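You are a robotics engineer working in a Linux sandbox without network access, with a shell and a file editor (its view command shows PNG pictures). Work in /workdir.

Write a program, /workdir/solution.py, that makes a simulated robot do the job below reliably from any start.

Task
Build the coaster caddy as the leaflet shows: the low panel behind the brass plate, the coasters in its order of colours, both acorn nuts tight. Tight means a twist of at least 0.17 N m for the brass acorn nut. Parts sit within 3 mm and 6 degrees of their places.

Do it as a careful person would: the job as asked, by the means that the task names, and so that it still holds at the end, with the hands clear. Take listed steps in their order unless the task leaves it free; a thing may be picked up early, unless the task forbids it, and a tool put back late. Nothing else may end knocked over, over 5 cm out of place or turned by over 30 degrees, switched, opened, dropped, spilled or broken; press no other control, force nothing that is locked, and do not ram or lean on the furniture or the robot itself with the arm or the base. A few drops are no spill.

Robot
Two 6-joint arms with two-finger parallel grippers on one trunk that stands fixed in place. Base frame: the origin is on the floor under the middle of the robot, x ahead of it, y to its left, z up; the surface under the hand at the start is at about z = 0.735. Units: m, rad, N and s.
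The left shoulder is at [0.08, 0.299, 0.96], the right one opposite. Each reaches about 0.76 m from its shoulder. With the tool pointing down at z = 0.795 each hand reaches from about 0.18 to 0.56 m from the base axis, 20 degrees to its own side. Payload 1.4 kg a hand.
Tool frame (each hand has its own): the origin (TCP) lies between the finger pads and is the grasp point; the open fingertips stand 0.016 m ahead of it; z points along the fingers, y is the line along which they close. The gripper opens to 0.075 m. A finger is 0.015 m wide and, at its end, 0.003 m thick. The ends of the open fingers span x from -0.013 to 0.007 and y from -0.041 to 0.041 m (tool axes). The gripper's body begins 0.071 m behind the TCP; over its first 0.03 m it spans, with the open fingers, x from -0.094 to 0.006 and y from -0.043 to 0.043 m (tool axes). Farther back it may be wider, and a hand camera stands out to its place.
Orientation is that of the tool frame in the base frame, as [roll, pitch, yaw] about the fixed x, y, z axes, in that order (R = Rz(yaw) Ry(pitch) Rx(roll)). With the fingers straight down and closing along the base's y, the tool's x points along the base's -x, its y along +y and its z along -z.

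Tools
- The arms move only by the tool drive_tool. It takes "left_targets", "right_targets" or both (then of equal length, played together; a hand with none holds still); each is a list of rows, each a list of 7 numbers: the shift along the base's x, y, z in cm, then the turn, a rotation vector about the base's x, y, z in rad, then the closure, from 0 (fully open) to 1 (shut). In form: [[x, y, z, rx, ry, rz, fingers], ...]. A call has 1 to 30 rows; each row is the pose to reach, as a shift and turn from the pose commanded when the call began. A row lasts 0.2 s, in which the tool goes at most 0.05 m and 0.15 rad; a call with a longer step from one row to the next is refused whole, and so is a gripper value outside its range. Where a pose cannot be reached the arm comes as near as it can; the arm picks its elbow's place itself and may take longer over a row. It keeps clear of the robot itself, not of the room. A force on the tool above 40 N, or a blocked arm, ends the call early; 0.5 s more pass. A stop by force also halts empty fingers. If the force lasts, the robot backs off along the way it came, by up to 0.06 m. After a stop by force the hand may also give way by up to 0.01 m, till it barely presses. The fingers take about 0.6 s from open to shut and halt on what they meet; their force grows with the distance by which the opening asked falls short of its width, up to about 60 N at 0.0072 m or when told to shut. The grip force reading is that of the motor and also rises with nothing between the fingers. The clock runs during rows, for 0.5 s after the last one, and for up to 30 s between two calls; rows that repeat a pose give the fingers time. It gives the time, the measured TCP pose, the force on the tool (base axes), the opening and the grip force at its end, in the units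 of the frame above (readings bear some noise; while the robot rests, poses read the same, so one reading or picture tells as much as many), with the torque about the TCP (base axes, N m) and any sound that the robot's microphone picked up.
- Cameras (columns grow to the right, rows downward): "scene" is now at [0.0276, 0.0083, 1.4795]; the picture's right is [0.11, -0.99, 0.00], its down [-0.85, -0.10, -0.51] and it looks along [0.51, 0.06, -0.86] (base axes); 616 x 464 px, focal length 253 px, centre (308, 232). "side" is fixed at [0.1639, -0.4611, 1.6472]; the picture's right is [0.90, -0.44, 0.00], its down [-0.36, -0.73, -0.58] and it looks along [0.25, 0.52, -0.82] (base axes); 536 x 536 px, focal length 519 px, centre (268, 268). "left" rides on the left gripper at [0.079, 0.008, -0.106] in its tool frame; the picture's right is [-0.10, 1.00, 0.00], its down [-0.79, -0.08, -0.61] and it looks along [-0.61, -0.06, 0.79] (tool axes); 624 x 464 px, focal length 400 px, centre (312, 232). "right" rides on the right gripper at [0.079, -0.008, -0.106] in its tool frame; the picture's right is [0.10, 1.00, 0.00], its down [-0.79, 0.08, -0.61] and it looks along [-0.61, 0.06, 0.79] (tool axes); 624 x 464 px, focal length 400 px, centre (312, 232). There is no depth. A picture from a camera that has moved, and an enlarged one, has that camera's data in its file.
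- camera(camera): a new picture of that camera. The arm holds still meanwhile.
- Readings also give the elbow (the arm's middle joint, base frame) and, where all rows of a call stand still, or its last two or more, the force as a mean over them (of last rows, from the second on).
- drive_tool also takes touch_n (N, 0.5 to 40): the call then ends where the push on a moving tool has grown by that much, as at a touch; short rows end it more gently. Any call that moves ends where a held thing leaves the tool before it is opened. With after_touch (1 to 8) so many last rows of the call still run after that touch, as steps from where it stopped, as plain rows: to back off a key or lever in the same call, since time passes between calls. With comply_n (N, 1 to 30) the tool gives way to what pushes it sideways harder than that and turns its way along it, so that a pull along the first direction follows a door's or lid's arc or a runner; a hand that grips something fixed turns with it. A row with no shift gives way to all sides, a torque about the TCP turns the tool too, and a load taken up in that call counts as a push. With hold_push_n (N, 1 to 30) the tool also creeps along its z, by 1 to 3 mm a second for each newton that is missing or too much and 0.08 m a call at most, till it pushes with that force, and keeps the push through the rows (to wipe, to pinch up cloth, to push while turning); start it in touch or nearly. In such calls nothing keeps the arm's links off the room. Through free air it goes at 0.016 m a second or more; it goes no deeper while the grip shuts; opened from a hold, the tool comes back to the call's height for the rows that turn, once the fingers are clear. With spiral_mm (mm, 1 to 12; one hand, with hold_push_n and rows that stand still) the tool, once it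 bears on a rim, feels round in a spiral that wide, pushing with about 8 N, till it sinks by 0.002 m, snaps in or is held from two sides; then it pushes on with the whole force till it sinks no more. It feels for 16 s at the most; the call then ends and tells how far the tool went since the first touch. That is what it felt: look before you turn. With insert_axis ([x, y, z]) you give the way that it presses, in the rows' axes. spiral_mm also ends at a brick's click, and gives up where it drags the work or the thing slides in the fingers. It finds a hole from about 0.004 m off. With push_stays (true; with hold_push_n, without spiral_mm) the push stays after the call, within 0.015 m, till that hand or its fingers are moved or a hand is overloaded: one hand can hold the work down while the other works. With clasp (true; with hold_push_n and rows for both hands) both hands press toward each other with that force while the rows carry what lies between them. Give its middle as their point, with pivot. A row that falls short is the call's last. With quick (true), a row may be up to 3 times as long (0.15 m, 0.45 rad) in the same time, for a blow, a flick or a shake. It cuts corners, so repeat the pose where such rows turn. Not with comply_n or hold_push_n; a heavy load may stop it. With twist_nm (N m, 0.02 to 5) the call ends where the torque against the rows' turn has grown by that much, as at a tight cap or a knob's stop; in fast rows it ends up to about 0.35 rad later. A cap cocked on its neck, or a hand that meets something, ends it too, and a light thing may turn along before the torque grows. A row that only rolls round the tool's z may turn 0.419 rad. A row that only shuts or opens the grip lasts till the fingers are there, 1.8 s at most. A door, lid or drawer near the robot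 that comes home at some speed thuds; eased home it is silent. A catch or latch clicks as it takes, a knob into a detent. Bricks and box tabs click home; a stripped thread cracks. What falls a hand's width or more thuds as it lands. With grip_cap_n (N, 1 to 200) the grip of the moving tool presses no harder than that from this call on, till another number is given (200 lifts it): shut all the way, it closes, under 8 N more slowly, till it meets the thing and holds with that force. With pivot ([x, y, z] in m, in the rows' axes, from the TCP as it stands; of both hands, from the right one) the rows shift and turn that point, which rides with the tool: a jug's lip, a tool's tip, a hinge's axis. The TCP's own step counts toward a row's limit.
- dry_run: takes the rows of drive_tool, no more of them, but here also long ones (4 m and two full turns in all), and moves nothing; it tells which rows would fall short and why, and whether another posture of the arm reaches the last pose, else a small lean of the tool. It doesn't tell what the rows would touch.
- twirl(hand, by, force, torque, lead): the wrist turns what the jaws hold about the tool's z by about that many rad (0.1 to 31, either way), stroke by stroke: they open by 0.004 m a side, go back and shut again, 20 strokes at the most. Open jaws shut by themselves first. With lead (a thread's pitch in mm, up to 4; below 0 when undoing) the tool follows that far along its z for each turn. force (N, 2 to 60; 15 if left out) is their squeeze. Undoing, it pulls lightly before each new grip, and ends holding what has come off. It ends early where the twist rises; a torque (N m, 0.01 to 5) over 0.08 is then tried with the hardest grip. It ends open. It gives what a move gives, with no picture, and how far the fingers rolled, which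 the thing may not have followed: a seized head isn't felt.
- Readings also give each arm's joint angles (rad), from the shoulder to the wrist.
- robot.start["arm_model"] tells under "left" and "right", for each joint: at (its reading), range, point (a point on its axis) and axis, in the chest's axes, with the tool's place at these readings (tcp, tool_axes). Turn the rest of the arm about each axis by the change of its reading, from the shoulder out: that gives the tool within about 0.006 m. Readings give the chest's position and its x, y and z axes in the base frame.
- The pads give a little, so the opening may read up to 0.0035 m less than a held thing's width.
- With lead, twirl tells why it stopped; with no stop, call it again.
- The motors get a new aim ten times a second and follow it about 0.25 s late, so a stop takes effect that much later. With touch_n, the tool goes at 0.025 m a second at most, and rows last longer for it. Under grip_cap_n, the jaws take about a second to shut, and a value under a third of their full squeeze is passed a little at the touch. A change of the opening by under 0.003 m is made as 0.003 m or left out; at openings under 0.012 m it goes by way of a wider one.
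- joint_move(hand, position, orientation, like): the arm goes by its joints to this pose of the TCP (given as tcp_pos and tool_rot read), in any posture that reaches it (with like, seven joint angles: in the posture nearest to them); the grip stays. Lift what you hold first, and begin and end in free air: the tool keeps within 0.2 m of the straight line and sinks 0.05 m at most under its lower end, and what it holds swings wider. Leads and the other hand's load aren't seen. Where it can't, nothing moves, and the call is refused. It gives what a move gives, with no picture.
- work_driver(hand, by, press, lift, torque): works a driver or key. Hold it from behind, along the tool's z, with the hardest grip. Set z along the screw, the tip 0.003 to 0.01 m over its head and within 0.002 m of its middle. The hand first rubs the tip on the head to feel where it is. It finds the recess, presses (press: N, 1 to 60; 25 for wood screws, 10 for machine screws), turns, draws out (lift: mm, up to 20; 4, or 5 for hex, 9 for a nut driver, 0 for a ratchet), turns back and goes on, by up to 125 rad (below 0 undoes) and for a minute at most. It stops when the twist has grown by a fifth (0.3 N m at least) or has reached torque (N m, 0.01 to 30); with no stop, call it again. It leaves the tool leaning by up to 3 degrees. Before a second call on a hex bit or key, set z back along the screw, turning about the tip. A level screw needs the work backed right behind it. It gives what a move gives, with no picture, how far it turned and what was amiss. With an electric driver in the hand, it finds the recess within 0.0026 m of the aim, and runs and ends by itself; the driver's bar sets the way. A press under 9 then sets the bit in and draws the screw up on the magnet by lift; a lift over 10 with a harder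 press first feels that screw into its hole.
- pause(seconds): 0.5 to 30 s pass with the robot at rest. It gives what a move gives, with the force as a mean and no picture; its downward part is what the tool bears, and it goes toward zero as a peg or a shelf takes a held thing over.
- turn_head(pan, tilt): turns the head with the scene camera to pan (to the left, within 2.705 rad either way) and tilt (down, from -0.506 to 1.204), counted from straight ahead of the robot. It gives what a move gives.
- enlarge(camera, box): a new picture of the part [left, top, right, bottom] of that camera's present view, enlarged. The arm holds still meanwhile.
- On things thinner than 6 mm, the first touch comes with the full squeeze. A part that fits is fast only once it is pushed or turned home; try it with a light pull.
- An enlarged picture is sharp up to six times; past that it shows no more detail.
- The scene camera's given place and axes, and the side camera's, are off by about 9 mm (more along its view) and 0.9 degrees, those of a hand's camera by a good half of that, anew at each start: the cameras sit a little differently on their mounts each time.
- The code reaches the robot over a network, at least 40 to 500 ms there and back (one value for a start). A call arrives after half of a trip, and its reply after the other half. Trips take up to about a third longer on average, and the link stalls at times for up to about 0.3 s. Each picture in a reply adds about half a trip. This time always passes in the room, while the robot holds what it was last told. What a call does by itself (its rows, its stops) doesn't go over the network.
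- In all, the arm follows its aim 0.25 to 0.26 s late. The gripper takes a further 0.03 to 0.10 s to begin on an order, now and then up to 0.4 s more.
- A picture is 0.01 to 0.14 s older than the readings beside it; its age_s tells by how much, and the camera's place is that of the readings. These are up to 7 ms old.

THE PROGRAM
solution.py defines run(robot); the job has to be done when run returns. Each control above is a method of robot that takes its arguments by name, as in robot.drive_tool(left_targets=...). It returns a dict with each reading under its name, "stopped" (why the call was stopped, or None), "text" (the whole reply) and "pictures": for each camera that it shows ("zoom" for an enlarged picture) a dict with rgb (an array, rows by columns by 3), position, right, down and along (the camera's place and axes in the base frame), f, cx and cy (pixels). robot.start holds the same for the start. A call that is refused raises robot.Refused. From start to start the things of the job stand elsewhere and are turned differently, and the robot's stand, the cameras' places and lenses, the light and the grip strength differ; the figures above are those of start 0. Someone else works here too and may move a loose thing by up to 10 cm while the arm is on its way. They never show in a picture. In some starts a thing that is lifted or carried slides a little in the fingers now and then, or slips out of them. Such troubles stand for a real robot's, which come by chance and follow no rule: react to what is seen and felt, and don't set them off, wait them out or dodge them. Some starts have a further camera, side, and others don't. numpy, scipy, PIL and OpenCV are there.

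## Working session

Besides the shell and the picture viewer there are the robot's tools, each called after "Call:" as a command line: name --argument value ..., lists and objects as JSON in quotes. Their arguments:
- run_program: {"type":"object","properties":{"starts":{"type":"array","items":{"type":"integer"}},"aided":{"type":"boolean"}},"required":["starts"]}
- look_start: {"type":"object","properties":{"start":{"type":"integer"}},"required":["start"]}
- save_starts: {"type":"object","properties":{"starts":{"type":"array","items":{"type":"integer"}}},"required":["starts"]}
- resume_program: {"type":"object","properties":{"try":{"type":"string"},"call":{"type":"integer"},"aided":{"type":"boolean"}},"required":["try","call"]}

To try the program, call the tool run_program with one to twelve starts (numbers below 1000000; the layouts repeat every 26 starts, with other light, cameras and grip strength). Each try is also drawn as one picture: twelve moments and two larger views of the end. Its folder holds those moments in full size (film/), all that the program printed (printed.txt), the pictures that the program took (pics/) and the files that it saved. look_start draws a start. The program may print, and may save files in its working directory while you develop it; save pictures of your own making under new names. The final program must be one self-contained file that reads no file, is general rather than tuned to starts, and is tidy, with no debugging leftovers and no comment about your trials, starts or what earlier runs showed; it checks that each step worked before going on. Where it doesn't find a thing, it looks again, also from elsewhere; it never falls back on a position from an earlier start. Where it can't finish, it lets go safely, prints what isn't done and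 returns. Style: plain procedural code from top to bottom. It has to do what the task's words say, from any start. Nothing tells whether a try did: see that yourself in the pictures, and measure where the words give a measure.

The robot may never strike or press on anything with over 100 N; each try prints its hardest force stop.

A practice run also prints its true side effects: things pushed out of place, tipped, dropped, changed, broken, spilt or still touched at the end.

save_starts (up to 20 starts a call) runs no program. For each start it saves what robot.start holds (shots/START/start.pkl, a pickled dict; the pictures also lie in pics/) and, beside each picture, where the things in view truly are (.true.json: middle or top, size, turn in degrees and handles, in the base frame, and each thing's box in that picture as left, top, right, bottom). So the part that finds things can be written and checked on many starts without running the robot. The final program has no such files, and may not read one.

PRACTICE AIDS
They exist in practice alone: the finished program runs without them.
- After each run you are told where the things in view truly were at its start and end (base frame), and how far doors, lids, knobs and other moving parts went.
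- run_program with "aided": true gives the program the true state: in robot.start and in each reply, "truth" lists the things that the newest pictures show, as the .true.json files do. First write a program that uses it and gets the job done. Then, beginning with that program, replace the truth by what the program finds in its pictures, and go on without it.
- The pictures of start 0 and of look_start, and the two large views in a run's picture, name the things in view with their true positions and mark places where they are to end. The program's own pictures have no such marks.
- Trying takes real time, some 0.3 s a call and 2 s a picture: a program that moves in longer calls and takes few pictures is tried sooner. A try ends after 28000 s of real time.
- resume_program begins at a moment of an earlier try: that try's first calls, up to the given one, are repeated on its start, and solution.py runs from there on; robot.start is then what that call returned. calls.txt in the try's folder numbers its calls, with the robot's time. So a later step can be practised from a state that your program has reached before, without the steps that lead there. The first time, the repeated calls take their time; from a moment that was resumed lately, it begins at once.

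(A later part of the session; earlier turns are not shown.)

```bash
cd /workdir; cat src/p3_arms.py src/p4_moves.py
```

```text
# ---------------------------------------------------------------- the arms and their errors

JOINT_LOW = np.array([-2.583, -1.536, 0.035, -1.536, 0.035, -2.059])
JOINT_HIGH = np.array([3.019, 2.059, 3.054, 1.536, 3.107, 2.059])
JOINT_POINTS = np.array([[0, 0, -40.9], [20, 0, 0], [20, 0, 264], [-40, 0, 509], [-40, 0, 583], [-40, 0, 583]])
LINK_MASSES = np.array([1.2, 1.0, 0.4, 0.3, 0.7])
UPPER_ARM, FOREARM, FOREARM_BEND, WRIST = 264.0, np.hypot(60, 245), np.arctan2(-60, 245), 74.0
TOOL_LENGTH, TOOL_ASIDE, FULL_GAP = 166.3, 44.0, 75.0

# What makes a hand lie elsewhere than it is read, as parts of one vector that the pictures refine:
# the joints' zero, sag and backlash, the arm's stand, the tool's seat, and a rest that soon passes.
OFFSET, SAG, LASH, STAND, TOOL, REST = [slice(6 * k, 6 * k + 6) for k in range(6)]
USUAL_ERRORS = np.radians([0] * 6 + [0, 0.04, 0.16, 0.6, 0.6, 0.6] + [0.11] * 6 + [0] * 18)
REST_SPREAD = np.radians([0.05, 0.04, 0.04, 0.06, 0.08, 0.08])
ERROR_SPREAD = np.r_[np.radians([2.5] * 6 + [0, 0.05, 0.1, 0.4, 0.4, 0.4] + [0.04] * 6), [15, 15, 8],
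                     np.radians([0.7, 0.7, 1.2]), [1] * 3, np.radians([0.4] * 3), REST_SPREAD]
ERROR_DRIFT = np.r_[np.radians([0.01] * 6), [0] * 12, [0.03] * 3, [0] * 15]


class Unfinished(Exception):
    """A step of the job did not work."""


class Slipped(Exception):
    """A load has left the fingers."""


def chain(side, joints):
    """Points and axes of the joints, and the tool's pose, in the frame of the shoulder."""
    axes = np.array([[0, 0, -side], [0, 1, 0], [0, 1, 0], [0, 1, 0], [-side, 0, 0], [0, 1, 0]], float)
    turns, points, T = Rotation.from_rotvec(axes * joints[:, None]).as_matrix(), JOINT_POINTS.copy(), np.eye(4)
    for k, point in enumerate(JOINT_POINTS):
        points[k], axes[k] = apply(T, point), T[:3, :3] @ axes[k]
        T = T @ pose(point - turns[k] @ point, turns[k])
    home = pose((TOOL_ASIDE - 40, -side * TOOL_LENGTH, 583), [[1, 0, 0], [0, 0, -side], [0, side, 0]])
    return points, axes, T @ home


def solve_joints(side, T):
    """The joints that put the tool at T in the frame of the shoulder, or None."""
    wrist = T[:3, 3] - TOOL_LENGTH * T[:3, 2] - TOOL_ASIDE * T[:3, 0]
    bearing = np.arctan2(wrist[1], wrist[0])
    ahead = np.cos(bearing) * T[0, 2] + np.sin(bearing) * T[1, 2]
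    aside = np.cos(bearing) * T[1, 2] - np.sin(bearing) * T[0, 2]
    lean = np.arctan2(ahead, T[2, 2]) % (2 * np.pi)
    out, up = np.hypot(*wrist[:2]) - 20 - WRIST * np.sin(lean), wrist[2] - WRIST * np.cos(lean)
    cosine = (out ** 2 + up ** 2 - UPPER_ARM ** 2 - FOREARM ** 2) / (2 * UPPER_ARM * FOREARM)
    if abs(cosine) > 1:
        return None
    bend = np.arccos(cosine)
    shoulder = np.arctan2(out, up) - np.arctan2(FOREARM * np.sin(bend), UPPER_ARM + FOREARM * cosine)
    elbow = bend - FOREARM_BEND
    joints = np.array([-side * bearing, shoulder, elbow, lean - shoulder - elbow,
                       np.arccos(np.clip(-side * aside, -1, 1)), 0])
    roll = chain(side, joints)[2][:3, :3].T @ T[:3, :3]
    joints[5] = -side * np.arctan2(roll[1, 0], roll[0, 0])
    return joints


def gravity_torques(side, joints):
    points, axes, T = chain(side, joints)
    centres = np.r_[(points[1:4] + points[2:5]) / 2, [points[4], apply(T, np.array([-30, 0, -100]))]]
    carried = LINK_MASSES * (np.arange(5) >= np.arange(6)[:, None] - 1)
    levers = (carried[..., None] * (centres - points[:, None])).sum(1) / 1000
    return 9.8 * (axes[:, 1] * levers[:, 0] - axes[:, 0] * levers[:, 1])


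def lag_after(arm, change, torques):
    """On which side of its backlash each link stands after the motors have turned by change."""
    dragged = np.clip(arm.lag - change / np.maximum(arm.errors[LASH], 5e-4), -1, 1)
    return np.where(np.abs(torques) > 0.08, np.sign(torques), dragged)


def joint_errors(arm, joints, lag=None):
    return (arm.errors[OFFSET] + arm.errors[REST] + arm.errors[SAG] * gravity_torques(arm.side, joints)
            + arm.errors[LASH] * (arm.lag if lag is None else lag))


def true_chain(arm, joints):
    """Where the joints and the hand really are at these joint readings."""
    points, axes, T = chain(arm.side, joints + joint_errors(arm, joints))
    stand = arm.stand @ motion(arm.errors[STAND])
    return apply(stand, points), axes @ stand[:3, :3].T, stand @ T @ motion(arm.errors[TOOL])


def joints_for(arm, T):
    """The joint readings at which the hand is really at T, or None if that is out of reach."""
    stand = arm.stand @ motion(arm.errors[STAND])
    real = solve_joints(arm.side, inverse(stand) @ T @ inverse(motion(arm.errors[TOOL])))
    if real is None:
        return None
    joints = real - joint_errors(arm, real - arm.errors[OFFSET])
    lag = lag_after(arm, 6 * (joints - arm.joints), gravity_torques(arm.side, joints))
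    joints = real - joint_errors(arm, joints, lag)
    return joints if joint_room(joints) > 0.01 else None


def reachable(arm, poses):
    """The joint readings for these poses of the hand, up to the first that is out of reach."""
    return list(itertools.takewhile(lambda joints: joints is not None, (joints_for(arm, T) for T in poses)))


def joint_room(joints):
    """How far the arm is from the nearest joint stop or from being stretched out."""
    return min((joints - JOINT_LOW).min(), (JOINT_HIGH - joints).min(), (joints[2] + FOREARM_BEND - 0.25) / 3)


def error_slopes(arm):
    """How the hand moves, in its own axes, for a change in each of the errors."""
    points, axes, T = true_chain(arm, arm.joints)
    stand = arm.stand @ motion(arm.errors[STAND])
    joints = np.r_[np.cross(axes, T[:3, 3] - points).T, axes.T]
    shifted = np.r_[stand[:3, :3], np.zeros((3, 3))]
    turned = np.r_[np.cross(stand[:3, :3].T, T[:3, 3] - stand[:3, 3]).T, stand[:3, :3]]
    own = np.kron(np.eye(2), T[:3, :3].T)
    joints, sag = own @ joints, gravity_torques(arm.side, arm.joints)
    return np.c_[joints, joints * sag, joints * arm.lag, own @ shifted, own @ turned, np.eye(6), joints]


def hand_covariance(arm):
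    H = error_slopes(arm)
    return H @ arm.doubt @ H.T + spread(0.1, 0.02)


def learn_errors(arm, covariance):
    """Kalman update of the arm's errors from its hand's fitted pose and that pose's covariance."""
    before = arm.errors
    for _ in range(3):
        H, expected = error_slopes(arm), hand_covariance(arm)
        gain = arm.doubt @ H.T @ np.linalg.inv(expected)
        arm.errors = before + gain @ (between(true_chain(arm, arm.joints)[2], arm.hand.pose)
                                      + H @ (arm.errors - before))
    arm.doubt = arm.doubt - gain @ (expected - covariance) @ gain.T + np.diag(ERROR_DRIFT ** 2)


def camera_pose(picture):
    axes = np.array([picture["right"], picture["down"], picture["along"]]).T
    return pose(1000 * np.array(picture["position"]), Rotation.from_matrix(axes).as_matrix())


def read_tool(reply, name):
    return pose(1000 * np.array(reply[name + "_tcp_pos"]),
                Rotation.from_euler("xyz", reply[name + "_tool_rot"]).as_matrix())


def new_arm(start, name, side):
    shoulder = pose(1000 * np.array(start["chest position"]) + (60, 300 * side, 0))
    hand = new_thing(name + " hand", gripper_shape())
    mount = inverse(read_tool(start, name)) @ camera_pose(start["pictures"][name])
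    return Record(name=name, side=side, shoulder=shoulder, stand=shoulder, hand=hand, errors=USUAL_ERRORS,
                  doubt=np.diag(ERROR_SPREAD ** 2), eye=new_thing(name + " eye", None, mount, hand),
                  fingers=[new_thing(f"{name} finger {s}", finger_shape(s), parent=hand) for s in (-1, 1)],
                  links=[new_thing(f"{name} link {k}", link_shape(length))
                         for k, length in enumerate((UPPER_ARM, FOREARM, WRIST))]
                  + [new_thing(name + " camera", shape([], plain=[box((68, 98), (-22, 22), (-135, -100), ROBOT)]),
                               parent=hand)],
                  grip=new_thing(name + " grip", None, parent=hand), load=None, opening=FULL_GAP,
                  joints=np.zeros(6), lag=np.zeros(6), command=read_tool(start, name))


def follow(arm, joints):
    """Brings the arm's model to these joint readings."""
    kept = np.ones(len(arm.errors))
    kept[REST] = np.exp(-np.abs(joints - arm.joints) / 0.02)
    arm.errors, arm.doubt = arm.errors * kept, arm.doubt * np.outer(kept, kept)
    arm.doubt[REST, REST] += np.diag((1 - kept[REST] ** 2) * REST_SPREAD ** 2)
    arm.lag = lag_after(arm, joints - arm.joints, gravity_torques(arm.side, joints))
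    points, axes, arm.hand.pose = true_chain(arm, joints)
    arm.joints = joints
    for link, a, b, axis in zip(arm.links, points[1:4], points[2:5], axes[1:4]):
        link.pose = pose(a, np.c_[axis, np.cross(unit(b - a), axis), unit(b - a)])


def take_readings(cell, reply):
    for arm in cell.arms:
        arm.read = read_tool(reply, arm.name)
        arm.gap, arm.twist = 1000 * reply[arm.name + "_finger_gap"], reply[arm.name + "_ft_torque"][2]
        joints = solve_joints(arm.side, inverse(arm.shoulder) @ arm.read)
        follow(arm, np.delete(reply[arm.name + "_joint angles"], 2) if joints is None else joints)
        for s, finger in zip((-1, 1), arm.fingers):
            finger.pose = pose((0, s * arm.gap / 2, 0))


def rows_for(arm, targets):
    """Rows of drive_tool for tool poses as the robot reads them."""
    turns = Rotation.from_matrix([T[:3, :3] @ arm.command[:3, :3].T for T in targets]).as_rotvec()
    closure = float(np.clip(1 - arm.opening / FULL_GAP, 0, 1))
    return [[*map(float, (T[:3, 3] - arm.command[:3, 3]) / 10), *map(float, turn), closure]
            for T, turn in zip(targets, turns)]


def as_read(arm, joints):
    return arm.shoulder @ chain(arm.side, joints)[2]


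def drive(cell, arm, targets, touching=False, **options):
    """Sends the tool through poses as the robot reads them. Tells whether it got to the last one.

    The next move counts from where the tool came to rest, which makes up for sag and friction.
    After a move that ends touching something, it counts from where the tool was sent.
    """
    for first in range(0, len(targets), 30):
        some = targets[first:first + 30]
        reply = cell.robot.drive_tool(**{arm.name + "_targets": rows_for(arm, some)}, **options)
        short = reply["stopped"] or "out of reach" in reply["text"]
        for T in some[:-1]:
            passed = solve_joints(arm.side, inverse(arm.shoulder) @ T)
            if not short and passed is not None and np.linalg.norm(T[:3, 3] - some[-1][:3, 3]) > 5:
                follow(arm, passed)
        take_readings(cell, reply)
        arm.command = arm.read if short or not touching and first + 30 >= len(targets) else some[-1]
        if short and arm.load:
            take_readings(cell, cell.robot.pause(seconds=1))
        if any(holder.load and holder.gap < 2 for holder in cell.arms):
            raise Slipped
        if short:
            return False
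    return True


# ---------------------------------------------------------------- clearance and routes

BODY_SPHERES = np.array(
    [(x, y, -87, 19) for x in (-80, -56, -32, -8) for y in (-33, -11, 11, 33)]
    + [(-44, 0, z, 36) for z in (-125, -155, -185)]
    + [(83, 0, -116, 21), (55, 0, -125, 12), (35, 0, -128, 12), (12, 0, -132, 14)], float)
TRAVEL_ROOM, ARM_ROOM = 12.0, 70.0


def surroundings():
    """Space to keep out of: the leaflet behind the mat, the neighbours beside it, the table."""
    return new_thing("surroundings", shape([], plain=[
        box((185, 500), (-900, 900), (-50, 330), UNKNOWN), box((-200, 185), (400, 900), (-50, 80), UNKNOWN),
        box((-260, 185), (-900, 900), (-80, -9), UNKNOWN)]))


def robot_shape():
    """The plate on which the arms stand, their feet and the post of the head."""
    feet = [box((0, 120), (y - 60, y + 60), (840, 895), ROBOT) for y in (-300, 300)]
    return shape([], plain=[box((-100, 165), (-450, 450), (700, 840), ROBOT),
                            box((-60, 50), (-50, 50), (840, 1500), ROBOT), *feet])


def hand_spheres(gap, load=None):
    """Spheres (x, y, z, radius) in the tool frame that cover the hand and what it holds."""
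    levels = np.linspace(15, -71, 12)
    near, far, outer = [np.interp(-levels, -FINGER_SECTIONS[:, 0], FINGER_SECTIONS[:, k]) for k in (1, 2, 3)]
    finger = np.array([(x, gap / 2 + y, z, 1) for z, a, b, thick in zip(levels, near, far, outer)
                       for x in np.linspace(a, b, 2 + int((a - b) / 10))
                       for y in (1, np.interp(x, (b - 1, max(b, -13)), (2 if z > -40 else thick / 2, thick - 1)))])
    parts = [BODY_SPHERES, finger, finger * (1, -1, 1, 1)]
    if load is not None:
        points = apply(load.parent.pose @ load.pose, load.shape.middle[load.shape.paint[:, 0] < 0])
        parts.append(np.c_[points, np.zeros(len(points))])
    return np.concatenate(parts)


def arm_spheres(arm, joints, of_hand):
    """Spheres that cover the links and the hand, in the board's frame."""
    points, _, T = true_chain(arm, joints)
    links = np.concatenate([np.linspace(points[k], points[k + 1], n)[1:] for k, n in ((1, 5), (2, 6), (3, 2))])
    return np.r_[np.c_[links, np.full(len(links), 42)], np.c_[apply(T, of_hand[:, :3]), of_hand[:, 3]]]


def room_to_things(spheres, things, enough=30.0):
    """The least distance from the spheres to the things, up to enough."""
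    room = enough
    for thing in things:
        local, radius = apply(inverse(place_of(thing)), spheres[:, :3]), spheres[:, 3]
        near = np.maximum(thing.shape.low - local, local - thing.shape.high).max(1) - radius < room
        local, radius = local[near], radius[near]
        for s in thing.shape.solids if len(local) else ():
            outside = np.linalg.norm(np.maximum(np.maximum(s.low - local, local - s.high), 0), axis=1)
            near = outside - radius <= max(room, 0)
            if near.any():
                distance = np.maximum(depth_in([s], local[near]), np.where(outside > 0, outside, -1e3)[near])
                room = min(room, (distance - radius[near]).min())
    return room


def coarse_spheres(spheres):
    return np.r_[spheres[spheres[:, 3] > 5], spheres[spheres[:, 3] <= 5][::12]]


def room_between(spheres, others):
    a, b = coarse_spheres(spheres), coarse_spheres(others)
    return (np.linalg.norm(a[:, None, :3] - b[:, :3], axis=2) - a[:, 3:] - b[:, 3]).min()


def other_arm(cell, arm):
    return cell.arms[arm is cell.arms[0]]


def present_spheres(arm):
    return arm_spheres(arm, arm.joints, hand_spheres(arm.gap, arm.load))


def obstacles(cell, *but):
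    return [t for t in [*cell.things.values(), cell.surroundings, cell.body]
            if not any(t is x for x in (*but, *[arm.load for arm in cell.arms]))]


def joint_line(a, b, step):
    return np.linspace(a, b, 2 + int(np.abs(b - a).max() / step))[1:]


def find_route(cell, arm, goal):
    """Joint poses that lead to the goal clear of everything, or None. Only near its ends may a route be tight."""
    of_hand, things = hand_spheres(arm.gap if arm.load else arm.opening, arm.load), obstacles(cell)
    other = present_spheres(other_arm(cell, arm))
    ends = [arm_spheres(arm, joints, of_hand) for joints in (arm.joints, goal)]
    rooms = [room_to_things(spheres, things, 60) for spheres in ends]
    if rooms[1] < 3 or room_between(ends[1], other) < ARM_ROOM:
        return None
    wanted = min(TRAVEL_ROOM + 2 * np.sqrt(np.trace(hand_covariance(arm)[:3, :3])), 50)
    wanted_between = min(ARM_ROOM, room_between(ends[0], other)) - 2

    def is_clear(path):
        spheres = np.array([arm_spheres(arm, joints, of_hand) for joints in path])
        if room_between(spheres.reshape(-1, 4), other) < wanted_between:
            return False
        near_ends = [room - 2 + np.linalg.norm((spheres - end)[..., :3], axis=2) / 8 for room, end in zip(rooms, ends)]
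        spheres[..., 3] += np.minimum(wanted, np.minimum(*near_ends))
        return room_to_things(spheres.reshape(-1, 4), things, 1) > 0

    random, drawn_in = np.random.default_rng(0), np.array([0, -0.3, 0, 0, 0, 0])
    detours = [[np.clip(arm.joints + (goal - arm.joints) * share + size * (drawn_in + random.normal(0, 0.3, 6)),
                        JOINT_LOW + 0.05, JOINT_HIGH - 0.05) for share in shares]
               for size in np.linspace(0.2, 2, 60) for shares in ([0.5], [0.1, 0.9])]
    for height in (40, 80, 130):
        over = [joints_for(arm, raised(true_chain(arm, joints)[2], height)) for joints in (arm.joints, goal)]
        detours += [via for via in (over[:1], over[1:], over) if all(joints is not None for joints in via)]
    routes = [[arm.joints, *via, goal] for via in [[], *detours] if all(joint_room(j) > 0 for j in via)]
    routes.sort(key=lambda r: np.linalg.norm(np.diff(r, axis=0) * (2, 2, 2, 1, 1, 0.5), axis=1).sum())
    for route in routes:
        if all(is_clear(joint_line(a, b, step)) for step in (0.3, 0.025) for a, b in zip(route, route[1:])):
            return route
    return None


def eased(count):
    """Shares of a way for so many rows, starting and ending gently."""
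    return (1 - np.cos(np.pi * np.arange(1, count + 1) / count)) / 2


def route_poses(arm, route):
    targets = []
    for a, b in zip(route, route[1:]):
        poses = [as_read(arm, joints) for joints in np.linspace(a, b, 9)]
        steps = np.array([between(A, B) for A, B in zip(poses, poses[1:])])
        count = 8 * (np.linalg.norm(steps.reshape(-1, 2, 3), axis=2) / (25, 0.08)).max()
        targets += [as_read(arm, a + (b - a) * share) for share in eased(2 + int(count))]
    return targets


def travel(cell, arm, T):
    """Takes the hand to T through free air, moving the other arm aside if need be."""
    goal = joints_for(arm, T)
    route = None if goal is None else find_route(cell, arm, goal)
    if route is None and goal is not None and other_arm(cell, arm).load is None:
        park(cell, other_arm(cell, arm))
        route = find_route(cell, arm, goal)
    return route is not None and drive(cell, arm, route_poses(arm, route) + [as_read(arm, goal)])


def park(cell, arm):
    goal = solve_joints(arm.side, tool_pose((170, 130 * arm.side, 50), 0, 10))
    if np.abs(goal - arm.joints).max() < 0.05:
        return True
    route = find_route(cell, arm, goal)
    return route is not None and drive(cell, arm, route_poses(arm, route))


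def straight(cell, arm, T, speed=8.0, rest=1, **options):
    """Moves the hand in a straight line to T, by about speed mm a row."""
    start = arm.hand.pose
    step = between(start, T)
    count = 1 + int(max(np.linalg.norm(step[:3]) / speed, np.linalg.norm(step[3:]) / 0.07))
    path = [joints_for(arm, start @ motion(step * share)) for share in eased(count)]
    if path[-1] is None:
        return False
    targets = [as_read(arm, joints) for joints in path if joints is not None]
    return drive(cell, arm, targets + targets[-1:] * rest, **options)


# ---------------------------------------------------------------- looking

def hand_things(arm):
    return [arm.hand, *arm.fingers]


def everything(cell):
    return [*cell.things.values(), *[t for arm in cell.arms for t in hand_things(arm) + arm.links]]


def hand_view(cell, arm):
    return new_view(cell.robot.camera(camera=arm.name)["pictures"][arm.name], arm.eye)


def looking_at(arm, point, yaw, pitch, distance):
    """The hand's pose that shows a point just beyond the fingertips in its camera."""
    T = tool_pose((0, 0, 0), yaw, pitch)
    sight = apply(T @ arm.eye.pose, distance * unit(np.array([0, -0.23, 1])))
    return pose(np.array(point) - sight, T[:3, :3])


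def scene_view(cell, points):
    """An enlarged picture from the head of the part of the room in which the points lie."""
    pixels = project(cell.overview, np.array(points, float))
    half = cell.overview.size * np.clip(((np.ptp(pixels, axis=0) + 12) / cell.overview.size).max(), 1 / 6, 1) / 2
    middle = np.clip((pixels.min(0) + pixels.max(0)) / 2, half, cell.overview.size - half)
    low, high = middle - half, middle + half
    reply = cell.robot.enlarge(camera="scene", box=[int(x) for x in (*low, *high)])
    return new_view(reply["pictures"]["zoom"], cell.overview.eye)


def corners_of(low, high):
    return np.array(list(itertools.product(*zip(low, high))), float)


def find_board(cell):
    """Finds the board with the head's camera, which places the robot in the board's frame."""
    things, board = list(cell.things.values()), cell.things["board"]
    for attempt, (pan, tilt) in enumerate([(0, 1.0), (0.25, 0.95), (-0.25, 0.95), (0, 0.85)]):
        cell.robot.turn_head(pan=pan, tilt=tilt)
        picture = cell.robot.camera(camera="scene")["pictures"]["scene"]
        eye = new_thing("head", None, camera_pose(picture), cell.body)
        cell.overview, cell.body.pose = new_view(picture, eye), upright(-470, 0, -744)
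        rough_fit(cell.overview, things, [], cell.body, spread((50, 100, 10), (0.5, 0.5, 3)), attempt)
        camera, stand = place_of(eye), cell.body.pose
        cell.body.pose = upright(stand[0, 3], stand[1, 3], -744, np.degrees(np.arctan2(stand[1, 0], stand[0, 0])))
        put(eye, camera, cell.body)
        view = scene_view(cell, corners_of((-200, -400, 0), (200, 400, 100)))
        if fit([view], things, things, [(eye, spread(15, 1.5))], rounds=9).share[board.name] > 0.5:
            stand = place_of(eye) @ inverse(camera_pose(picture))
            camera, yaw = place_of(eye), np.degrees(np.arctan2(stand[1, 0], stand[0, 0]))
            middle = apply(inverse(stand), np.zeros(3))
            cell.body.pose = inverse(upright(middle[0], middle[1], 744, -yaw))
            put(eye, camera, cell.body)
            for arm in cell.arms:
                arm.stand = cell.body.pose @ arm.shoulder
                follow(arm, arm.joints)
            return
    raise Unfinished("the board with the kit was not found")


def find_mount(arm, view):
    """Finds where the camera sits on the hand from the fingers in its picture."""
    steps = grid_steps(span(18, 2), span(14, 1), span(20, 2))
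    nominal, own = arm.eye.pose, hand_things(arm)
    arm.eye.pose = nominal @ motion(steps[sweep(view, own, arm.fingers, arm.eye, steps, 2).argmax()])
    if fit([view], own, arm.fingers, [(arm.eye, spread(4, 0.3))]).overall > 0.6:
        return True
    arm.eye.pose = nominal
    return False


def locate_hand(cell, arm, view):
    """Finds the hand on the board while its place is still unsure, and learns from it."""
    things, covariance = list(cell.things.values()), hand_covariance(arm)
    for seed in range(3):
        arm.hand.pose = true_chain(arm, arm.joints)[2]
        if seed or np.trace(covariance[:3, :3]) > 9:
            rough_fit(view, things, hand_things(arm), arm.hand, covariance + spread(2, 0.3), seed)
        found = fit([view], everything(cell), things, [(arm.hand, spread(8, 2))], rounds=8)
        if found.overall > 0.55:
            measured = np.linalg.inv(found.covariance[arm.hand.name] + spread(0.1, 0.02))
            doubt = np.linalg.inv(measured + np.linalg.inv(covariance))
            expected = true_chain(arm, arm.joints)[2]
            arm.hand.pose = expected @ motion(doubt @ measured @ between(expected, arm.hand.pose))
            learn_errors(arm, doubt)
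            return True
    arm.hand.pose = true_chain(arm, arm.joints)[2]
    return False


def calibrate(cell, arm):
    """Looks at the board from several postures to learn how the arm differs from its readings."""
    mounted, located = False, 0
    for y, yaw, pitch, distance in [(140, 0, 20, 400), (150, -45, 25, 350), (60, -90, 20, 330), (200, 35, 15, 330),
                                    (200, 0, 0, 300), (40, -20, 45, 300), (100, -60, 5, 320), (150, 0, 35, 300)]:
        if located < 6 and travel(cell, arm, looking_at(arm, (0, y * arm.side, 20), yaw * arm.side, pitch, distance)):
            view = hand_view(cell, arm)
            mounted = mounted or find_mount(arm, view)
            located += mounted and locate_hand(cell, arm, view)
    if located < 3:
        raise Unfinished(f"the {arm.name} hand's camera did not find the board")


def new_cell(robot):
    """All that is known of the robot and the things around it."""
    cell = Record(robot=robot, things=kit(), surroundings=surroundings(), overview=None,
                  body=new_thing("robot", robot_shape(), upright(-470, 0, -744)),
                  arms=[new_arm(robot.start, "left", 1), new_arm(robot.start, "right", -1)])
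    for arm in cell.arms:
        arm.stand = cell.body.pose @ arm.shoulder
    take_readings(cell, robot.start)
    return cell
```

```bash
cd /workdir; cat dev/hooks.py dev/e0.py dev/e12.py dev/tr.sh dev/build.py; ls runs/032_start111 | head -30; grep -n "nut" -A12 src/p1_shapes.py | sed -n 1,80p
```

```text
# ---- development hooks
import pickle as _pk, os as _os, time as _time, sys as _sys, traceback as _tb
np.set_printoptions(precision=2, suppress=True, linewidth=200)
class _Proxy:
    def __init__(s, robot):
        s.r=robot; s.start=robot.start; s.Refused=robot.Refused; s.n=0; s.f=open('trace.txt','w'); s.t=0; s.log=[]; s.t0=_time.time(); s.real={}
    def __getattr__(s, name):
        fn=getattr(s.r,name)
        def call(**kw):
            s.n+=1;t=_time.time()
            try: r=fn(**kw)
            except Exception as e:
                note(s.n,name,'REFUSED',e); raise
            a=s.real.setdefault(name,[0,0]);a[0]+=1;a[1]+=_time.time()-t
            s.t=r.get('time',s.t)
            txt=[x for x in r['text'].split('\n') if not x.startswith(('left_','right_','chest','head','time')) and 'joints allow' not in x]
            opt={k:v for k,v in kw.items() if not k.endswith('targets')}
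            rows=''.join(k[0]+str(len(v)) for k,v in kw.items() if k.endswith('targets'))
            h='left' if 'left_targets' in kw else 'right'
            ex='' if 'time' not in r else f"F{r[h+'_wrist_force']} Mz{r[h+'_ft_torque'][2]} gap {1000*r[h+'_finger_gap']:.1f} {r[h+'_finger_force']}"
            if name not in('camera','enlarge'): s.f.write(f"  #{s.n} t{s.t} {name if name!='drive_tool' else ''}{rows} {opt or ''} {ex} {r['stopped'] or ''} {txt or ''}\n")
            s.log.append((s.n,name,kw,{k:v for k,v in r.items() if k not in('pictures','text')}))
            return r
        return call
_P=None
def note(*a):
    _P.f.write(f'[{_P.n}] '+' '.join(str(x) for x in a)+'\n'); _P.f.flush()
def say(*a):
    print(*a); note(*a)
def deg(d): return np.asarray(d)*np.repeat([1,180/np.pi],3)
def save_state(cell,tag):
    r=cell.robot; cell.robot=None
    _pk.dump(cell,open(f'state_{_P.n:04d}_{tag.replace(" ","_")}.pkl','wb')); cell.robot=r
def load_state(robot,fn):
    cell=_pk.load(open(fn,'rb')); cell.robot=robot; _P.n=int(_os.path.basename(fn).split('_')[1]); return cell
def _overlay(view,things,used=None,z=1):
    used=used or [t for t in things if len(t.shape.middle)]
    e=expected_edges(view,things,used)
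    im=cv2.resize((255*(view.image/255.)**.7).astype(np.uint8),None,fx=z,fy=z,interpolation=cv2.INTER_CUBIC)
    if not len(e.point): return im
    off,w=find_edges(view,e,np.full(len(e.point),3.))
    f=lambda p:tuple(int(x) for x in ((p+.5)*z-.5)*16)
    for i in np.flatnonzero(~e.line):
        col=(255,0,0) if w[i]==0 else ((0,255,0) if abs(off[i])<.8 else (255,255,0))
        cv2.line(im,f(e.pixel[i]-e.along[i]*.4),f(e.pixel[i]+e.along[i]*.4),col,1,cv2.LINE_AA,4)
    return im
def _begin(robot):
    global _P
    _P=_Proxy(robot); return _P
def _end():
    note('real',round(_time.time()-_P.t0),{k:(v[0],round(v[1])) for k,v in _P.real.items()},'cpu',round(_time.process_time()))
    _pk.dump(_P.log,open('log.pkl','wb')); _P.f.flush()
def _desc(p):
    if not p: return 'NONE'
    g=p.grip;z=g[:3,2];y=g[:3,1]
    yaw=np.degrees(np.arctan2(-y[0],y[1]));pit=np.degrees(np.arctan2(z@[np.cos(np.radians(yaw)),np.sin(np.radians(yaw)),0],-z[2]))
    return f"{p.arm.name[0]} at {g[:3,3].round()} yaw {yaw:.0f} pitch {pit:.0f} goal {p.goal[:3,3].round()} {np.degrees(np.arctan2(p.goal[1,0],p.goal[0,0])):.0f} cost {p.cost:.2f} drop {p.drop}"
_G=Record(seat=None,thing=None,cell=None)
def _rel(cell):
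    if _G.thing is None or _G.seat is None: return ''
    return deg(between(seat_of(cell,_G.thing,_G.seat),place_of(_G.thing)))
def _wrap(name,show=None,before=None):
    fn=globals()[name]
    def w(*a,**k):
        if before: before(*a,**k)
        r=fn(*a,**k)
        if show: show(r,*a,**k)
        return r
    globals()[name]=w
def _show_refine(f,cell,views,loose=(),*a):
    names=['board','base']+[a.load.name for a in cell.arms if a.load]+[t.name for t,_ in loose if t.shape]
    note('look',' '.join(f"{k}:{f.count[k]}/{f.share[k]:.2f}" for k in names if k in f.count),'rel',_rel(cell),'base',deg(between(np.eye(4),cell.things['base'].pose))[[0,1,5]],*[f"grip {deg(between(np.eye(4),a.grip.pose))}" for a in cell.arms if a.load])
    ims=[_overlay(v,everything(cell),z=1.5) for v in views]
    h=max(i.shape[0] for i in ims)
    cv2.imwrite(f'o_{_P.n:04d}.jpg',np.hstack([np.pad(i,((0,h-i.shape[0]),(0,0),(0,0))) for i in ims])[...,::-1])
def _set_seat(cell,thing,plan,seat): _G.thing,_G.seat=thing,seat
def _no_seat(*a,**k): _G.thing=None
def _nut_seat(cell,nut): _G.thing,_G.seat=nut,raised(assembly()[nut.name],-THREAD_LENGTH)
def _xy(t): return deg(between(np.eye(4),place_of(t)))
_wrap('refine',_show_refine)
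_wrap('plan_part',lambda r,cell,thing,*a:note('PLAN',thing.name,_desc(r)))
_wrap('take',lambda r,cell,thing,plan:note('TAKE',thing.name,r),_no_seat)
_wrap('insert',lambda r,cell,thing,*a:note('INSERT',thing.name,r,_rel(cell)),_set_seat)
_wrap('enter',lambda r,*a:note('ENTER',r))
_wrap('lower',lambda r,cell,arm,edge,levels,bite:note('STEP' if bite>7 else 'MOUTH',arm.load.name,r))
_wrap('slide_in',lambda r,*a:r or note('SLIDE_IN failed'))
_wrap('put_aside',lambda r,*a:note('PUT_ASIDE',r))
_wrap('snap',lambda r,cell,views,frame,*a:r and note('SNAP',frame.name,deg(between(np.eye(4),frame.pose))))
_wrap('look_for',lambda r,cell,thing,*a:note('LOOK_FOR',thing.name,r,_xy(thing),getattr(thing.parent,'name',None)))
_wrap('fit_lie',lambda r,cell,views,nut:note('LIE',apply(nut.pose,NUT_MIDDLE),'tilt %.0f dir %.0f'%(tilt_of(nut.pose),np.degrees(np.arctan2(-nut.pose[1,2],-nut.pose[0,2]))),r.count[nut.name],round(r.share[nut.name],2)))
_wrap('plan_strokes',lambda r,*a:note('STROKES',r and (r.arm.name,r.pitch,r.middle,r.stroke)))
_wrap('watch',lambda r,*a:len(r)==2 or note('NO WATCHER'))
_wrap('wrench',lambda r,*a:note('WRENCH',r))
_wrap('prepare',lambda r,cell:save_state(cell,'ready'))
_wrap('fit_part',lambda r,cell,thing,seat:(note('FITTED',thing.name,round(off_seat(cell,thing,seat),2)),save_state(cell,thing.name)))
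_wrap('tighten',lambda r,cell,nut:(note('TIGHT',nut.name),save_state(cell,'tight '+nut.name)),_nut_seat)
_wrap('misplaced',lambda r,cell:note('MISPLACED',r),_no_seat)
_wrap('travel',lambda r,cell,arm,T:r or note('travel failed',arm.name,T[:3,3]))
_wrap('straight',lambda r,cell,arm,T,*a,**k:note('   ->',r if not r else '', 'rel' if arm.load and _G.thing else 'err',_rel(cell) if arm.load and _G.thing else deg(between(T,arm.hand.pose))))
_run=run
def run(robot):
    robot=_begin(robot)
    _pk.dump(robot.start,open('start.pkl','wb'))
    try: _run(robot)
    except Exception: say(_tb.format_exc())
    _end()
DROPS=[(38,-159,17,-14)]
_handling=handling
def handling(name):
    w=_handling(name)
    if DROPS and name=='left end': w.grips=[g for g in w.grips if g[0][2,3]>100]
    return w
_wrap('look_at_load',lambda r,cell,arms,goal:note('LOAD',deg(between(np.eye(4),arms[0].grip.pose))))
_wrap('set_down',lambda r,*a:note('SET_DOWN',r))
_take=take
def take(cell,thing,plan):
    origin=place_of(thing)
    r=_take(cell,thing,plan);arm=plan.arm
    if r and plan.way.width>20: refine(cell,pictures(cell,[arm],extent(arm.load)))
    if r and DROPS and plan.way.width==16:
        x,y,z,turn=DROPS.pop(0)
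        for yaw in (0,180):
            T=upright(x,y,z)@motion(np.radians([0,0,0,turn,0,0]))@upright(yaw=yaw)
            if joints_for(arm,hand_for(arm,T)) is not None and straight(cell,arm,hand_for(arm,raised(T,30))): break
        else: note('NO DROP');return r
        straight(cell,arm,hand_for(arm,T))
        arm.load=None;set_opening(cell,arm,36);rise(cell,arm,100);set_opening(cell,arm,0)
        note('DROPPED',thing.name)
        raise Slipped
    return r
def run(robot):
    robot=_begin(robot)
    _pk.dump(robot.start,open('start.pkl','wb'))
    cell=load_state(robot,'/workdir/runs/022_start101/state_0071_right_end.pkl');seats=assembly()
    try: fit_part(cell,cell.things['left end'],seats['left end'])
    except Unfinished as e:
        say(e);withdraw(cell)
    except Exception: say(_tb.format_exc())
    _end()
#!/bin/bash
# tr.sh RUN FROM TO [width]
awk -v a=$2 -v b=$3 '{ if (match($0,/^\[[0-9]+\]/)) n=substr($0,2,RLENGTH-2)+0; else if (match($0,/^  #[0-9]+/)) n=substr($0,4,RLENGTH-3)+0; if (n>=a && n<=b) print }' /workdir/runs/$1/trace.txt | sed -E "s/\{'grip_cap_n': 200\}//; s/  +/ /g; s/\[ /[/g" | cut -c1-${4:-170}
import sys,glob
parts=sorted(glob.glob('/workdir/src/p[0-9]*.py'))
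text=''.join(open(p).read() for p in parts)
open('/workdir/dev/sol.py','w').write(text)
if len(sys.argv)>1:
    if sys.argv[1]=='final': open('/workdir/solution.py','w').write(text)
    else: open('/workdir/solution.py','w').write(text+'\n\n'+open('/workdir/dev/hooks.py').read()+'\n'+open(sys.argv[1]).read())
print(len(text.split('\n')),'lines')
calls.txt
film
film.png
log.pkl
o_0034.jpg
o_0035.jpg
o_0036.jpg
o_0037.jpg
o_0040.jpg
o_0050.jpg
o_0054.jpg
o_0066.jpg
o_0072.jpg
o_0076.jpg
o_0085.jpg
o_0094.jpg
o_0103.jpg
o_0107.jpg
o_0119.jpg
o_0125.jpg
o_0129.jpg
o_0137.jpg
o_0146.jpg
o_0155.jpg
o_0159.jpg
o_0166.jpg
o_0172.jpg
o_0176.jpg
o_0186.jpg
o_0189.jpg
245:def nut_shape():
246-    profile = [(11.8, 0), (12.35, 0.6), (12.35, 11.7), (10.4, 14.9), (7.9, 17.4), (4.8, 19), (2, 19.7)]
247-    return shape([solid(np.concatenate([lifted(circle(r, 24), 2, z) for r, z in profile]), BRASS, 0)],
248-                 painted(circle(3.3, 10), 2, 0, -1, HOLE, BRASS))
249-
250-
251-# Sections of a finger in the tool frame: z, x of its near and far edge, y of its outer and inner face.
252-FINGER_SECTIONS = np.array([
253-    [15.0, 5.42, -5.13, 2.91, 0.09], [7.2, 5.47, -13.38, 4.31, 0.19], [-5.8, 5.46, -23.88, 6.6, 0.39],
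254-    [-12.8, 5.81, -30.49, 7.72, 0.94], [-19.8, 5.96, -36.56, 10.52, 1.29], [-27.8, 5.98, -44.1, 13.87, 1.86],
255-    [-37.8, 5.97, -55, 18.09, 1], [-47.8, 5.86, -75, 22.4, 1], [-71, 6, -88, 30, 1]])
256-
257-
```

```bash
cd /workdir; dev/tr.sh 032_start111 410 640 150 | grep -E "PLAN|LIE|TAKE|LOOK_FOR|gap (2[0-9]|[0-9])\.|SET" | head -120
```

```text
[412] PLAN right nut r at [-5. 2. 19.] yaw -20 pitch 25 goal [-0. -93. 153.] 40 cost 0.61 drop 0
 #419 t797.9 r3 F[-1.8, 0.0, -0.3] Mz-0.03 gap 23.5 50.9 
 #420 t800.7 r10 F[-0.7, -0.6, -1.7] Mz0.01 gap 23.5 50.7 
[420] TAKE right nut True
 #421 t802.8 r12 F[0.4, 0.9, -0.4] Mz0.0 gap 0.0 37.8 stopped in row 7 (right hand): the held thing left the tool; the commanded pose is now the measu
 #422 t804.5 pause {'seconds': 1} F[0.1, 0.2, -0.3] Mz0.01 gap 0.0 37.4 
 #423 t806.3 r5 F[-2.7, -0.9, -0.8] Mz0.02 gap 0.0 37.3 
 #424 t811.1 r20 F[0.9, -0.2, -1.1] Mz-0.05 gap 0.0 37.6 
[425] LIE [-7.1 -322.82 8.5 ] tilt 0 dir -103 14 1.0
[425] LIE [45.69 -199.15 12.08] tilt 158 dir -103 52 0.79
[425] LIE [178.57 -179.19 11.59] tilt 128 dir -10 19 0.89
[425] LOOK_FOR right nut True [44.99 -202.19 19.99 -154.18 36.63 0.18] None
[425] PLAN right nut r at [4. 0. -2.] yaw -0 pitch -158 goal [-115. -37. 19.] -90 cost 2.96 drop 0
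[428] LIE [46.2 -199.48 11.36] tilt 159 dir -92 101 0.61
 #432 t831.6 r3 F[-0.8, -0.6, 0.8] Mz0.01 gap 23.9 51.1 
 #433 t834.4 r10 F[-3.4, -0.1, -1.9] Mz0.0 gap 23.9 50.4 
[433] TAKE right nut True
 #434 t841.5 r30 F[0.8, 0.4, 1.3] Mz0.03 gap 23.8 51.1 
 #435 t845.8 r17 F[0.8, 1.3, -0.9] Mz0.01 gap 23.8 51.0 
 #436 t847.6 r5 F[-1.4, -1.4, -0.1] Mz0.02 gap 23.8 51.0 
 #439 t850.2 r2 F[1.5, 0.3, -0.8] Mz0.0 gap 23.8 51.4 
 #440 t852.0 r5 F[-0.9, -0.2, -0.4] Mz0.03 gap 23.8 51.1 
 #441 t853.3 r3 F[-0.3, 0.1, 5.5] Mz0.0 gap 23.8 51.2 
[445] LIE [-114.91 -40.29 11.24] tilt 159 dir 94 94 0.51
[445] PLAN right nut r at [9. 0. 1.] yaw -0 pitch -129 goal [-121. -34. 12.] 135 cost 0.51 drop 0
[448] LIE [-115.08 -40.11 10.97] tilt 157 dir 88 90 0.59
 #451 t870.5 r3 F[-0.4, -1.2, 1.4] Mz0.03 gap 24.1 51.1 
 #452 t873.3 r10 F[-0.6, 0.8, -1.8] Mz-0.01 gap 24.1 51.0 
[452] TAKE right nut True
 #453 t878.3 r21 F[0.3, -0.9, -0.5] Mz-0.01 gap 24.1 50.8 
 #454 t880.1 r5 F[-0.3, -0.7, -0.7] Mz0.01 gap 24.1 51.0 
 #457 t882.9 r2 F[-0.9, -0.4, 0.8] Mz-0.01 gap 24.1 50.7 
 #458 t884.6 r5 F[-0.2, -0.3, -0.1] Mz0.01 gap 24.1 51.3 
 #459 t886.2 r4 F[-2.3, 1.1, 3.3] Mz0.0 gap 24.1 51.1 
[463] LIE [-115.16 -35.42 11.96] tilt 152 dir -42 55 0.6
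[463] PLAN right nut r at [11. -0. 4.] yaw 180 pitch 112 goal [-120. -45. 10.] -135 cost 0.36 drop 0
[466] LIE [-115.14 -35.46 11.95] tilt 153 dir -40 56 0.57
 #470 t901.5 r3 F[-1.9, -0.4, 8.3] Mz0.17 gap 23.5 51.2 
 #471 t904.2 r10 F[-0.2, -0.1, -2.1] Mz0.01 gap 23.5 50.8 
[471] TAKE right nut True
 #472 t911.1 r30 F[1.7, 1.5, -2.5] Mz-0.01 gap 23.5 51.1 
 #473 t912.6 r3 F[1.6, -0.1, -1.4] Mz0.01 gap 23.5 51.3 
 #474 t914.4 r5 F[-0.1, -0.8, 0.4] Mz0.0 gap 23.5 51.1 
 #477 t917.0 r2 F[-0.4, -0.8, 0.1] Mz0.01 gap 23.5 50.8 
 #478 t918.7 r5 F[-0.7, 0.3, -0.2] Mz-0.03 gap 23.5 51.0 
 #479 t920.1 r3 F[-0.5, 0.5, 1.7] Mz-0.04 gap 23.5 51.3 
[483] LIE [-113.32 -38.14 11.13] tilt 178 dir -156 79 0.62
[483] PLAN right nut r at [-7. 0. -1.] yaw 180 pitch -142 goal [-115. -40. 20.] -0 cost 0.18 drop 0
[486] LIE [-114.59 -38.82 11.9 ] tilt 179 dir -162 49 0.73
 #489 t936.1 r3 F[-0.3, -0.2, 0.2] Mz0.01 gap 23.7 51.1 
 #490 t938.9 r10 F[-0.1, -0.7, -0.9] Mz-0.02 gap 23.7 51.4 
[490] TAKE right nut True
 #491 t941.3 r8 F[0.3, -0.4, 0.3] Mz-0.01 gap 23.7 50.6 
 #492 t943.1 r5 F[-0.4, 0.2, -0.2] Mz0.0 gap 23.7 51.2 
 #495 t945.5 r2 F[-0.2, -0.4, 0.0] Mz0.0 gap 23.7 51.4 
 #496 t947.1 r4 F[-0.1, -0.5, 0.2] Mz0.03 gap 23.7 50.8 
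 #497 t948.4 r3 F[-1.2, -0.3, 4.2] Mz-0.01 gap 23.7 50.9 
[501] LIE [-114.72 -40.28 12.25] tilt 178 dir 177 47 0.72
[501] PLAN right nut r at [-9. 0. 1.] yaw 180 pitch -132 goal [-115. -40. 20.] -0 cost 0.13 drop 0
[504] LIE [-113.85 -40.25 11.56] tilt 178 dir 158 43 0.58
 #507 t963.2 r3 F[-0.8, -0.4, 2.6] Mz0.05 gap 23.5 51.0 
 #508 t966.1 r10 F[-1.0, 0.3, -1.9] Mz-0.03 gap 23.5 51.4 
[508] TAKE right nut True
 #509 t967.9 r5 F[0.3, -0.2, 0.1] Mz-0.03 gap 23.5 51.3 
 #510 t969.6 r5 F[-0.8, 0.3, 1.2] Mz-0.06 gap 23.5 51.1 
 #513 t971.9 r2 F[0.4, -0.2, 1.8] Mz0.0 gap 23.5 50.9 
 #514 t973.5 r4 F[-0.6, -0.5, -0.4] Mz0.01 gap 23.5 51.0 
 #515 t974.9 r3 F[-2.3, -0.1, 3.8] Mz-0.01 gap 23.5 51.4 
[519] LIE [-114.98 -38.7 11.85] tilt 178 dir 165 34 0.88
[519] PLAN right nut r at [-5. 0. -2.] yaw 180 pitch -152 goal [-115. -40. 20.] -0 cost 0.19 drop 0
[522] LIE [-114.95 -38.45 12. ] tilt 178 dir -170 59 0.73
 #526 t991.8 r3 F[0.3, 1.5, -0.4] Mz-0.03 gap 24.1 50.8 
 #527 t994.5 r10 F[0.1, -0.1, -1.5] Mz-0.02 gap 24.1 51.3 
[527] TAKE right nut True
 #528 t996.5 r6 F[0.4, 1.0, 0.5] Mz-0.01 gap 24.1 51.3 
 #529 t998.3 r5 F[0.1, -0.5, 0.2] Mz0.0 gap 24.1 51.1 
 #532 t1000.8 r2 F[0.8, 0.2, 0.4] Mz0.02 gap 24.1 50.9 
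 #533 t1002.6 r5 F[0.1, -0.7, 1.8] Mz0.01 gap 24.1 50.8 
 #534 t1004.0 r3 F[-3.0, -1.1, 6.8] Mz0.04 gap 24.1 50.6 
[538] LIE [-113.99 -39.81 10.52] tilt 177 dir 162 93 0.59
[538] PLAN right nut l at [-8. 0. 1.] yaw 180 pitch -133 goal [-115. 60. 20.] -0 cost 0.19 drop 0
[543] LIE [-115.41 -39.74 11.64] tilt 178 dir 171 51 0.63
 #546 t1032.1 l3 F[-1.3, -0.4, 1.0] Mz0.02 gap 23.7 50.9 
 #547 t1035.1 l11 F[0.8, -0.4, -1.3] Mz0.01 gap 23.7 50.5 
[547] TAKE right nut True
 #548 t1037.3 l7 F[-0.9, -0.4, -0.1] Mz0.01 gap 23.7 50.7 
 #549 t1039.1 l5 F[-1.4, 0.9, 0.4] Mz-0.01 gap 23.7 51.0 
 #552 t1041.5 l3 F[-0.6, -0.4, -0.8] Mz0.03 gap 23.7 50.7 
 #553 t1043.0 l4 F[-1.2, -0.5, -0.8] Mz-0.04 gap 23.7 51.2 
 #554 t1044.5 l3 F[-1.1, 0.8, 2.9] Mz0.03 gap 23.7 50.4 
[558] LIE [-115.19 59.83 11.9 ] tilt 178 dir 174 36 0.83
[558] PLAN right nut l at [-7. 0. -1.] yaw 180 pitch -142 goal [-115. 60. 20.] -0 cost 0.17 drop 0
[561] LIE [-115.47 60.01 12.08] tilt 179 dir 180 48 0.71
 #564 t1059.7 l3 F[-1.2, 0.7, 1.6] Mz-0.02 gap 24.1 50.5 
 #565 t1062.5 l10 F[2.2, -1.4, -1.3] Mz0.02 gap 24.1 50.6 
[565] TAKE right nut True
 #566 t1064.3 l5 F[-0.3, 0.8, -0.4] Mz-0.01 gap 24.1 51.0 
 #567 t1066.2 l5 F[-0.5, -0.4, 0.2] Mz-0.01 gap 24.1 51.5 
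 #570 t1068.8 l2 F[0.1, 0.3, -0.3] Mz-0.03 gap 24.1 50.9 
 #571 t1070.6 l5 F[-1.2, 0.2, -0.2] Mz-0.01 gap 24.1 51.5 
 #572 t1072.2 l4 F[-3.2, 0.8, 6.0] Mz0.03 gap 24.1 51.7 
[576] LIE [-113.99 60.57 12.26] tilt 179 dir 172 48 0.65
[576] PLAN right nut l at [-6. 0. -2.] yaw 180 pitch -151 goal [-115. 60. 20.] -0 cost 0.19 drop 0
[579] LIE [-112.34 60.28 11.22] tilt 178 dir -164 75 0.59
 #582 t1088.7 l3 F[-0.3, 1.0, 1.7] Mz-0.03 gap 23.9 50.5 
 #583 t1091.7 l11 F[-0.6, 0.3, -1.2] Mz0.01 gap 23.9 50.9 
[583] TAKE right nut True
 #584 t1093.5 l5 F[-0.4, 1.1, -0.2] Mz-0.01 gap 23.9 51.2 
 #585 t1095.3 l5 F[-0.4, 0.7, 0.2] Mz-0.03 gap 23.9 51.5 
 #588 t1097.9 l2 F[0.0, -1.0, -0.2] Mz0.02 gap 23.9 51.2 
 #589 t1099.7 l5 F[0.5, 0.9, 0.5] Mz0.01 gap 23.9 50.8 
 #590 t1101.1 l3 F[-2.2, 1.6, 4.0] Mz0.02 gap 23.9 51.1 
[594] LIE [-114.38 59.84 10.83] tilt 177 dir -128 67 0.57
[594] PLAN right nut l at [4. 0. -2.] yaw -0 pitch -157 goal [-120. 55. 17.] 45 cost 0.38 drop 0
[598] LIE [-115.02 60.14 11.64] tilt 177 dir 91 99 0.54
 #601 t1124.8 l3 F[-0.3, 0.4, 1.0] Mz0.03 gap 23.7 51.0 
 #602 t1127.8 l11 F[-0.2, 1.1, -2.3] Mz-0.01 gap 23.7 50.9 
[602] TAKE right nut True
 #603 t1131.6 l15 F[-0.5, 1.4, 0.0] Mz0.02 gap 23.7 51.1 
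 #604 t1133.4 l5 F[1.5, -1.6, -0.8] Mz0.01 gap 23.7 51.6 
```

```bash
cd /workdir/runs/032_start111; ls o_04[3-9]* o_05* | tr '\n' ' '; python3 -c "
import cv2,numpy as np
ims=[cv2.imread(f'o_{n:04d}.jpg') for n in (456,463,476,483)]
ims=[cv2.resize(i,(936,696)) for i in ims]
cv2.imwrite('/tmp/v1.png',np.vstack([np.hstack(ims[:2]),np.hstack(ims[2:])]))
"
```

```text
o_0438.jpg o_0445.jpg o_0448.jpg o_0456.jpg o_0463.jpg o_0466.jpg o_0476.jpg o_0483.jpg o_0486.jpg o_0494.jpg o_0501.jpg o_0504.jpg o_0512.jpg o_0519.jpg o_0522.jpg o_0531.jpg o_0538.jpg o_0543.jpg o_0551.jpg o_0558.jpg o_0561.jpg o_0569.jpg o_0576.jpg o_0579.jpg o_0587.jpg o_0594.jpg o_0598.jpg 
```

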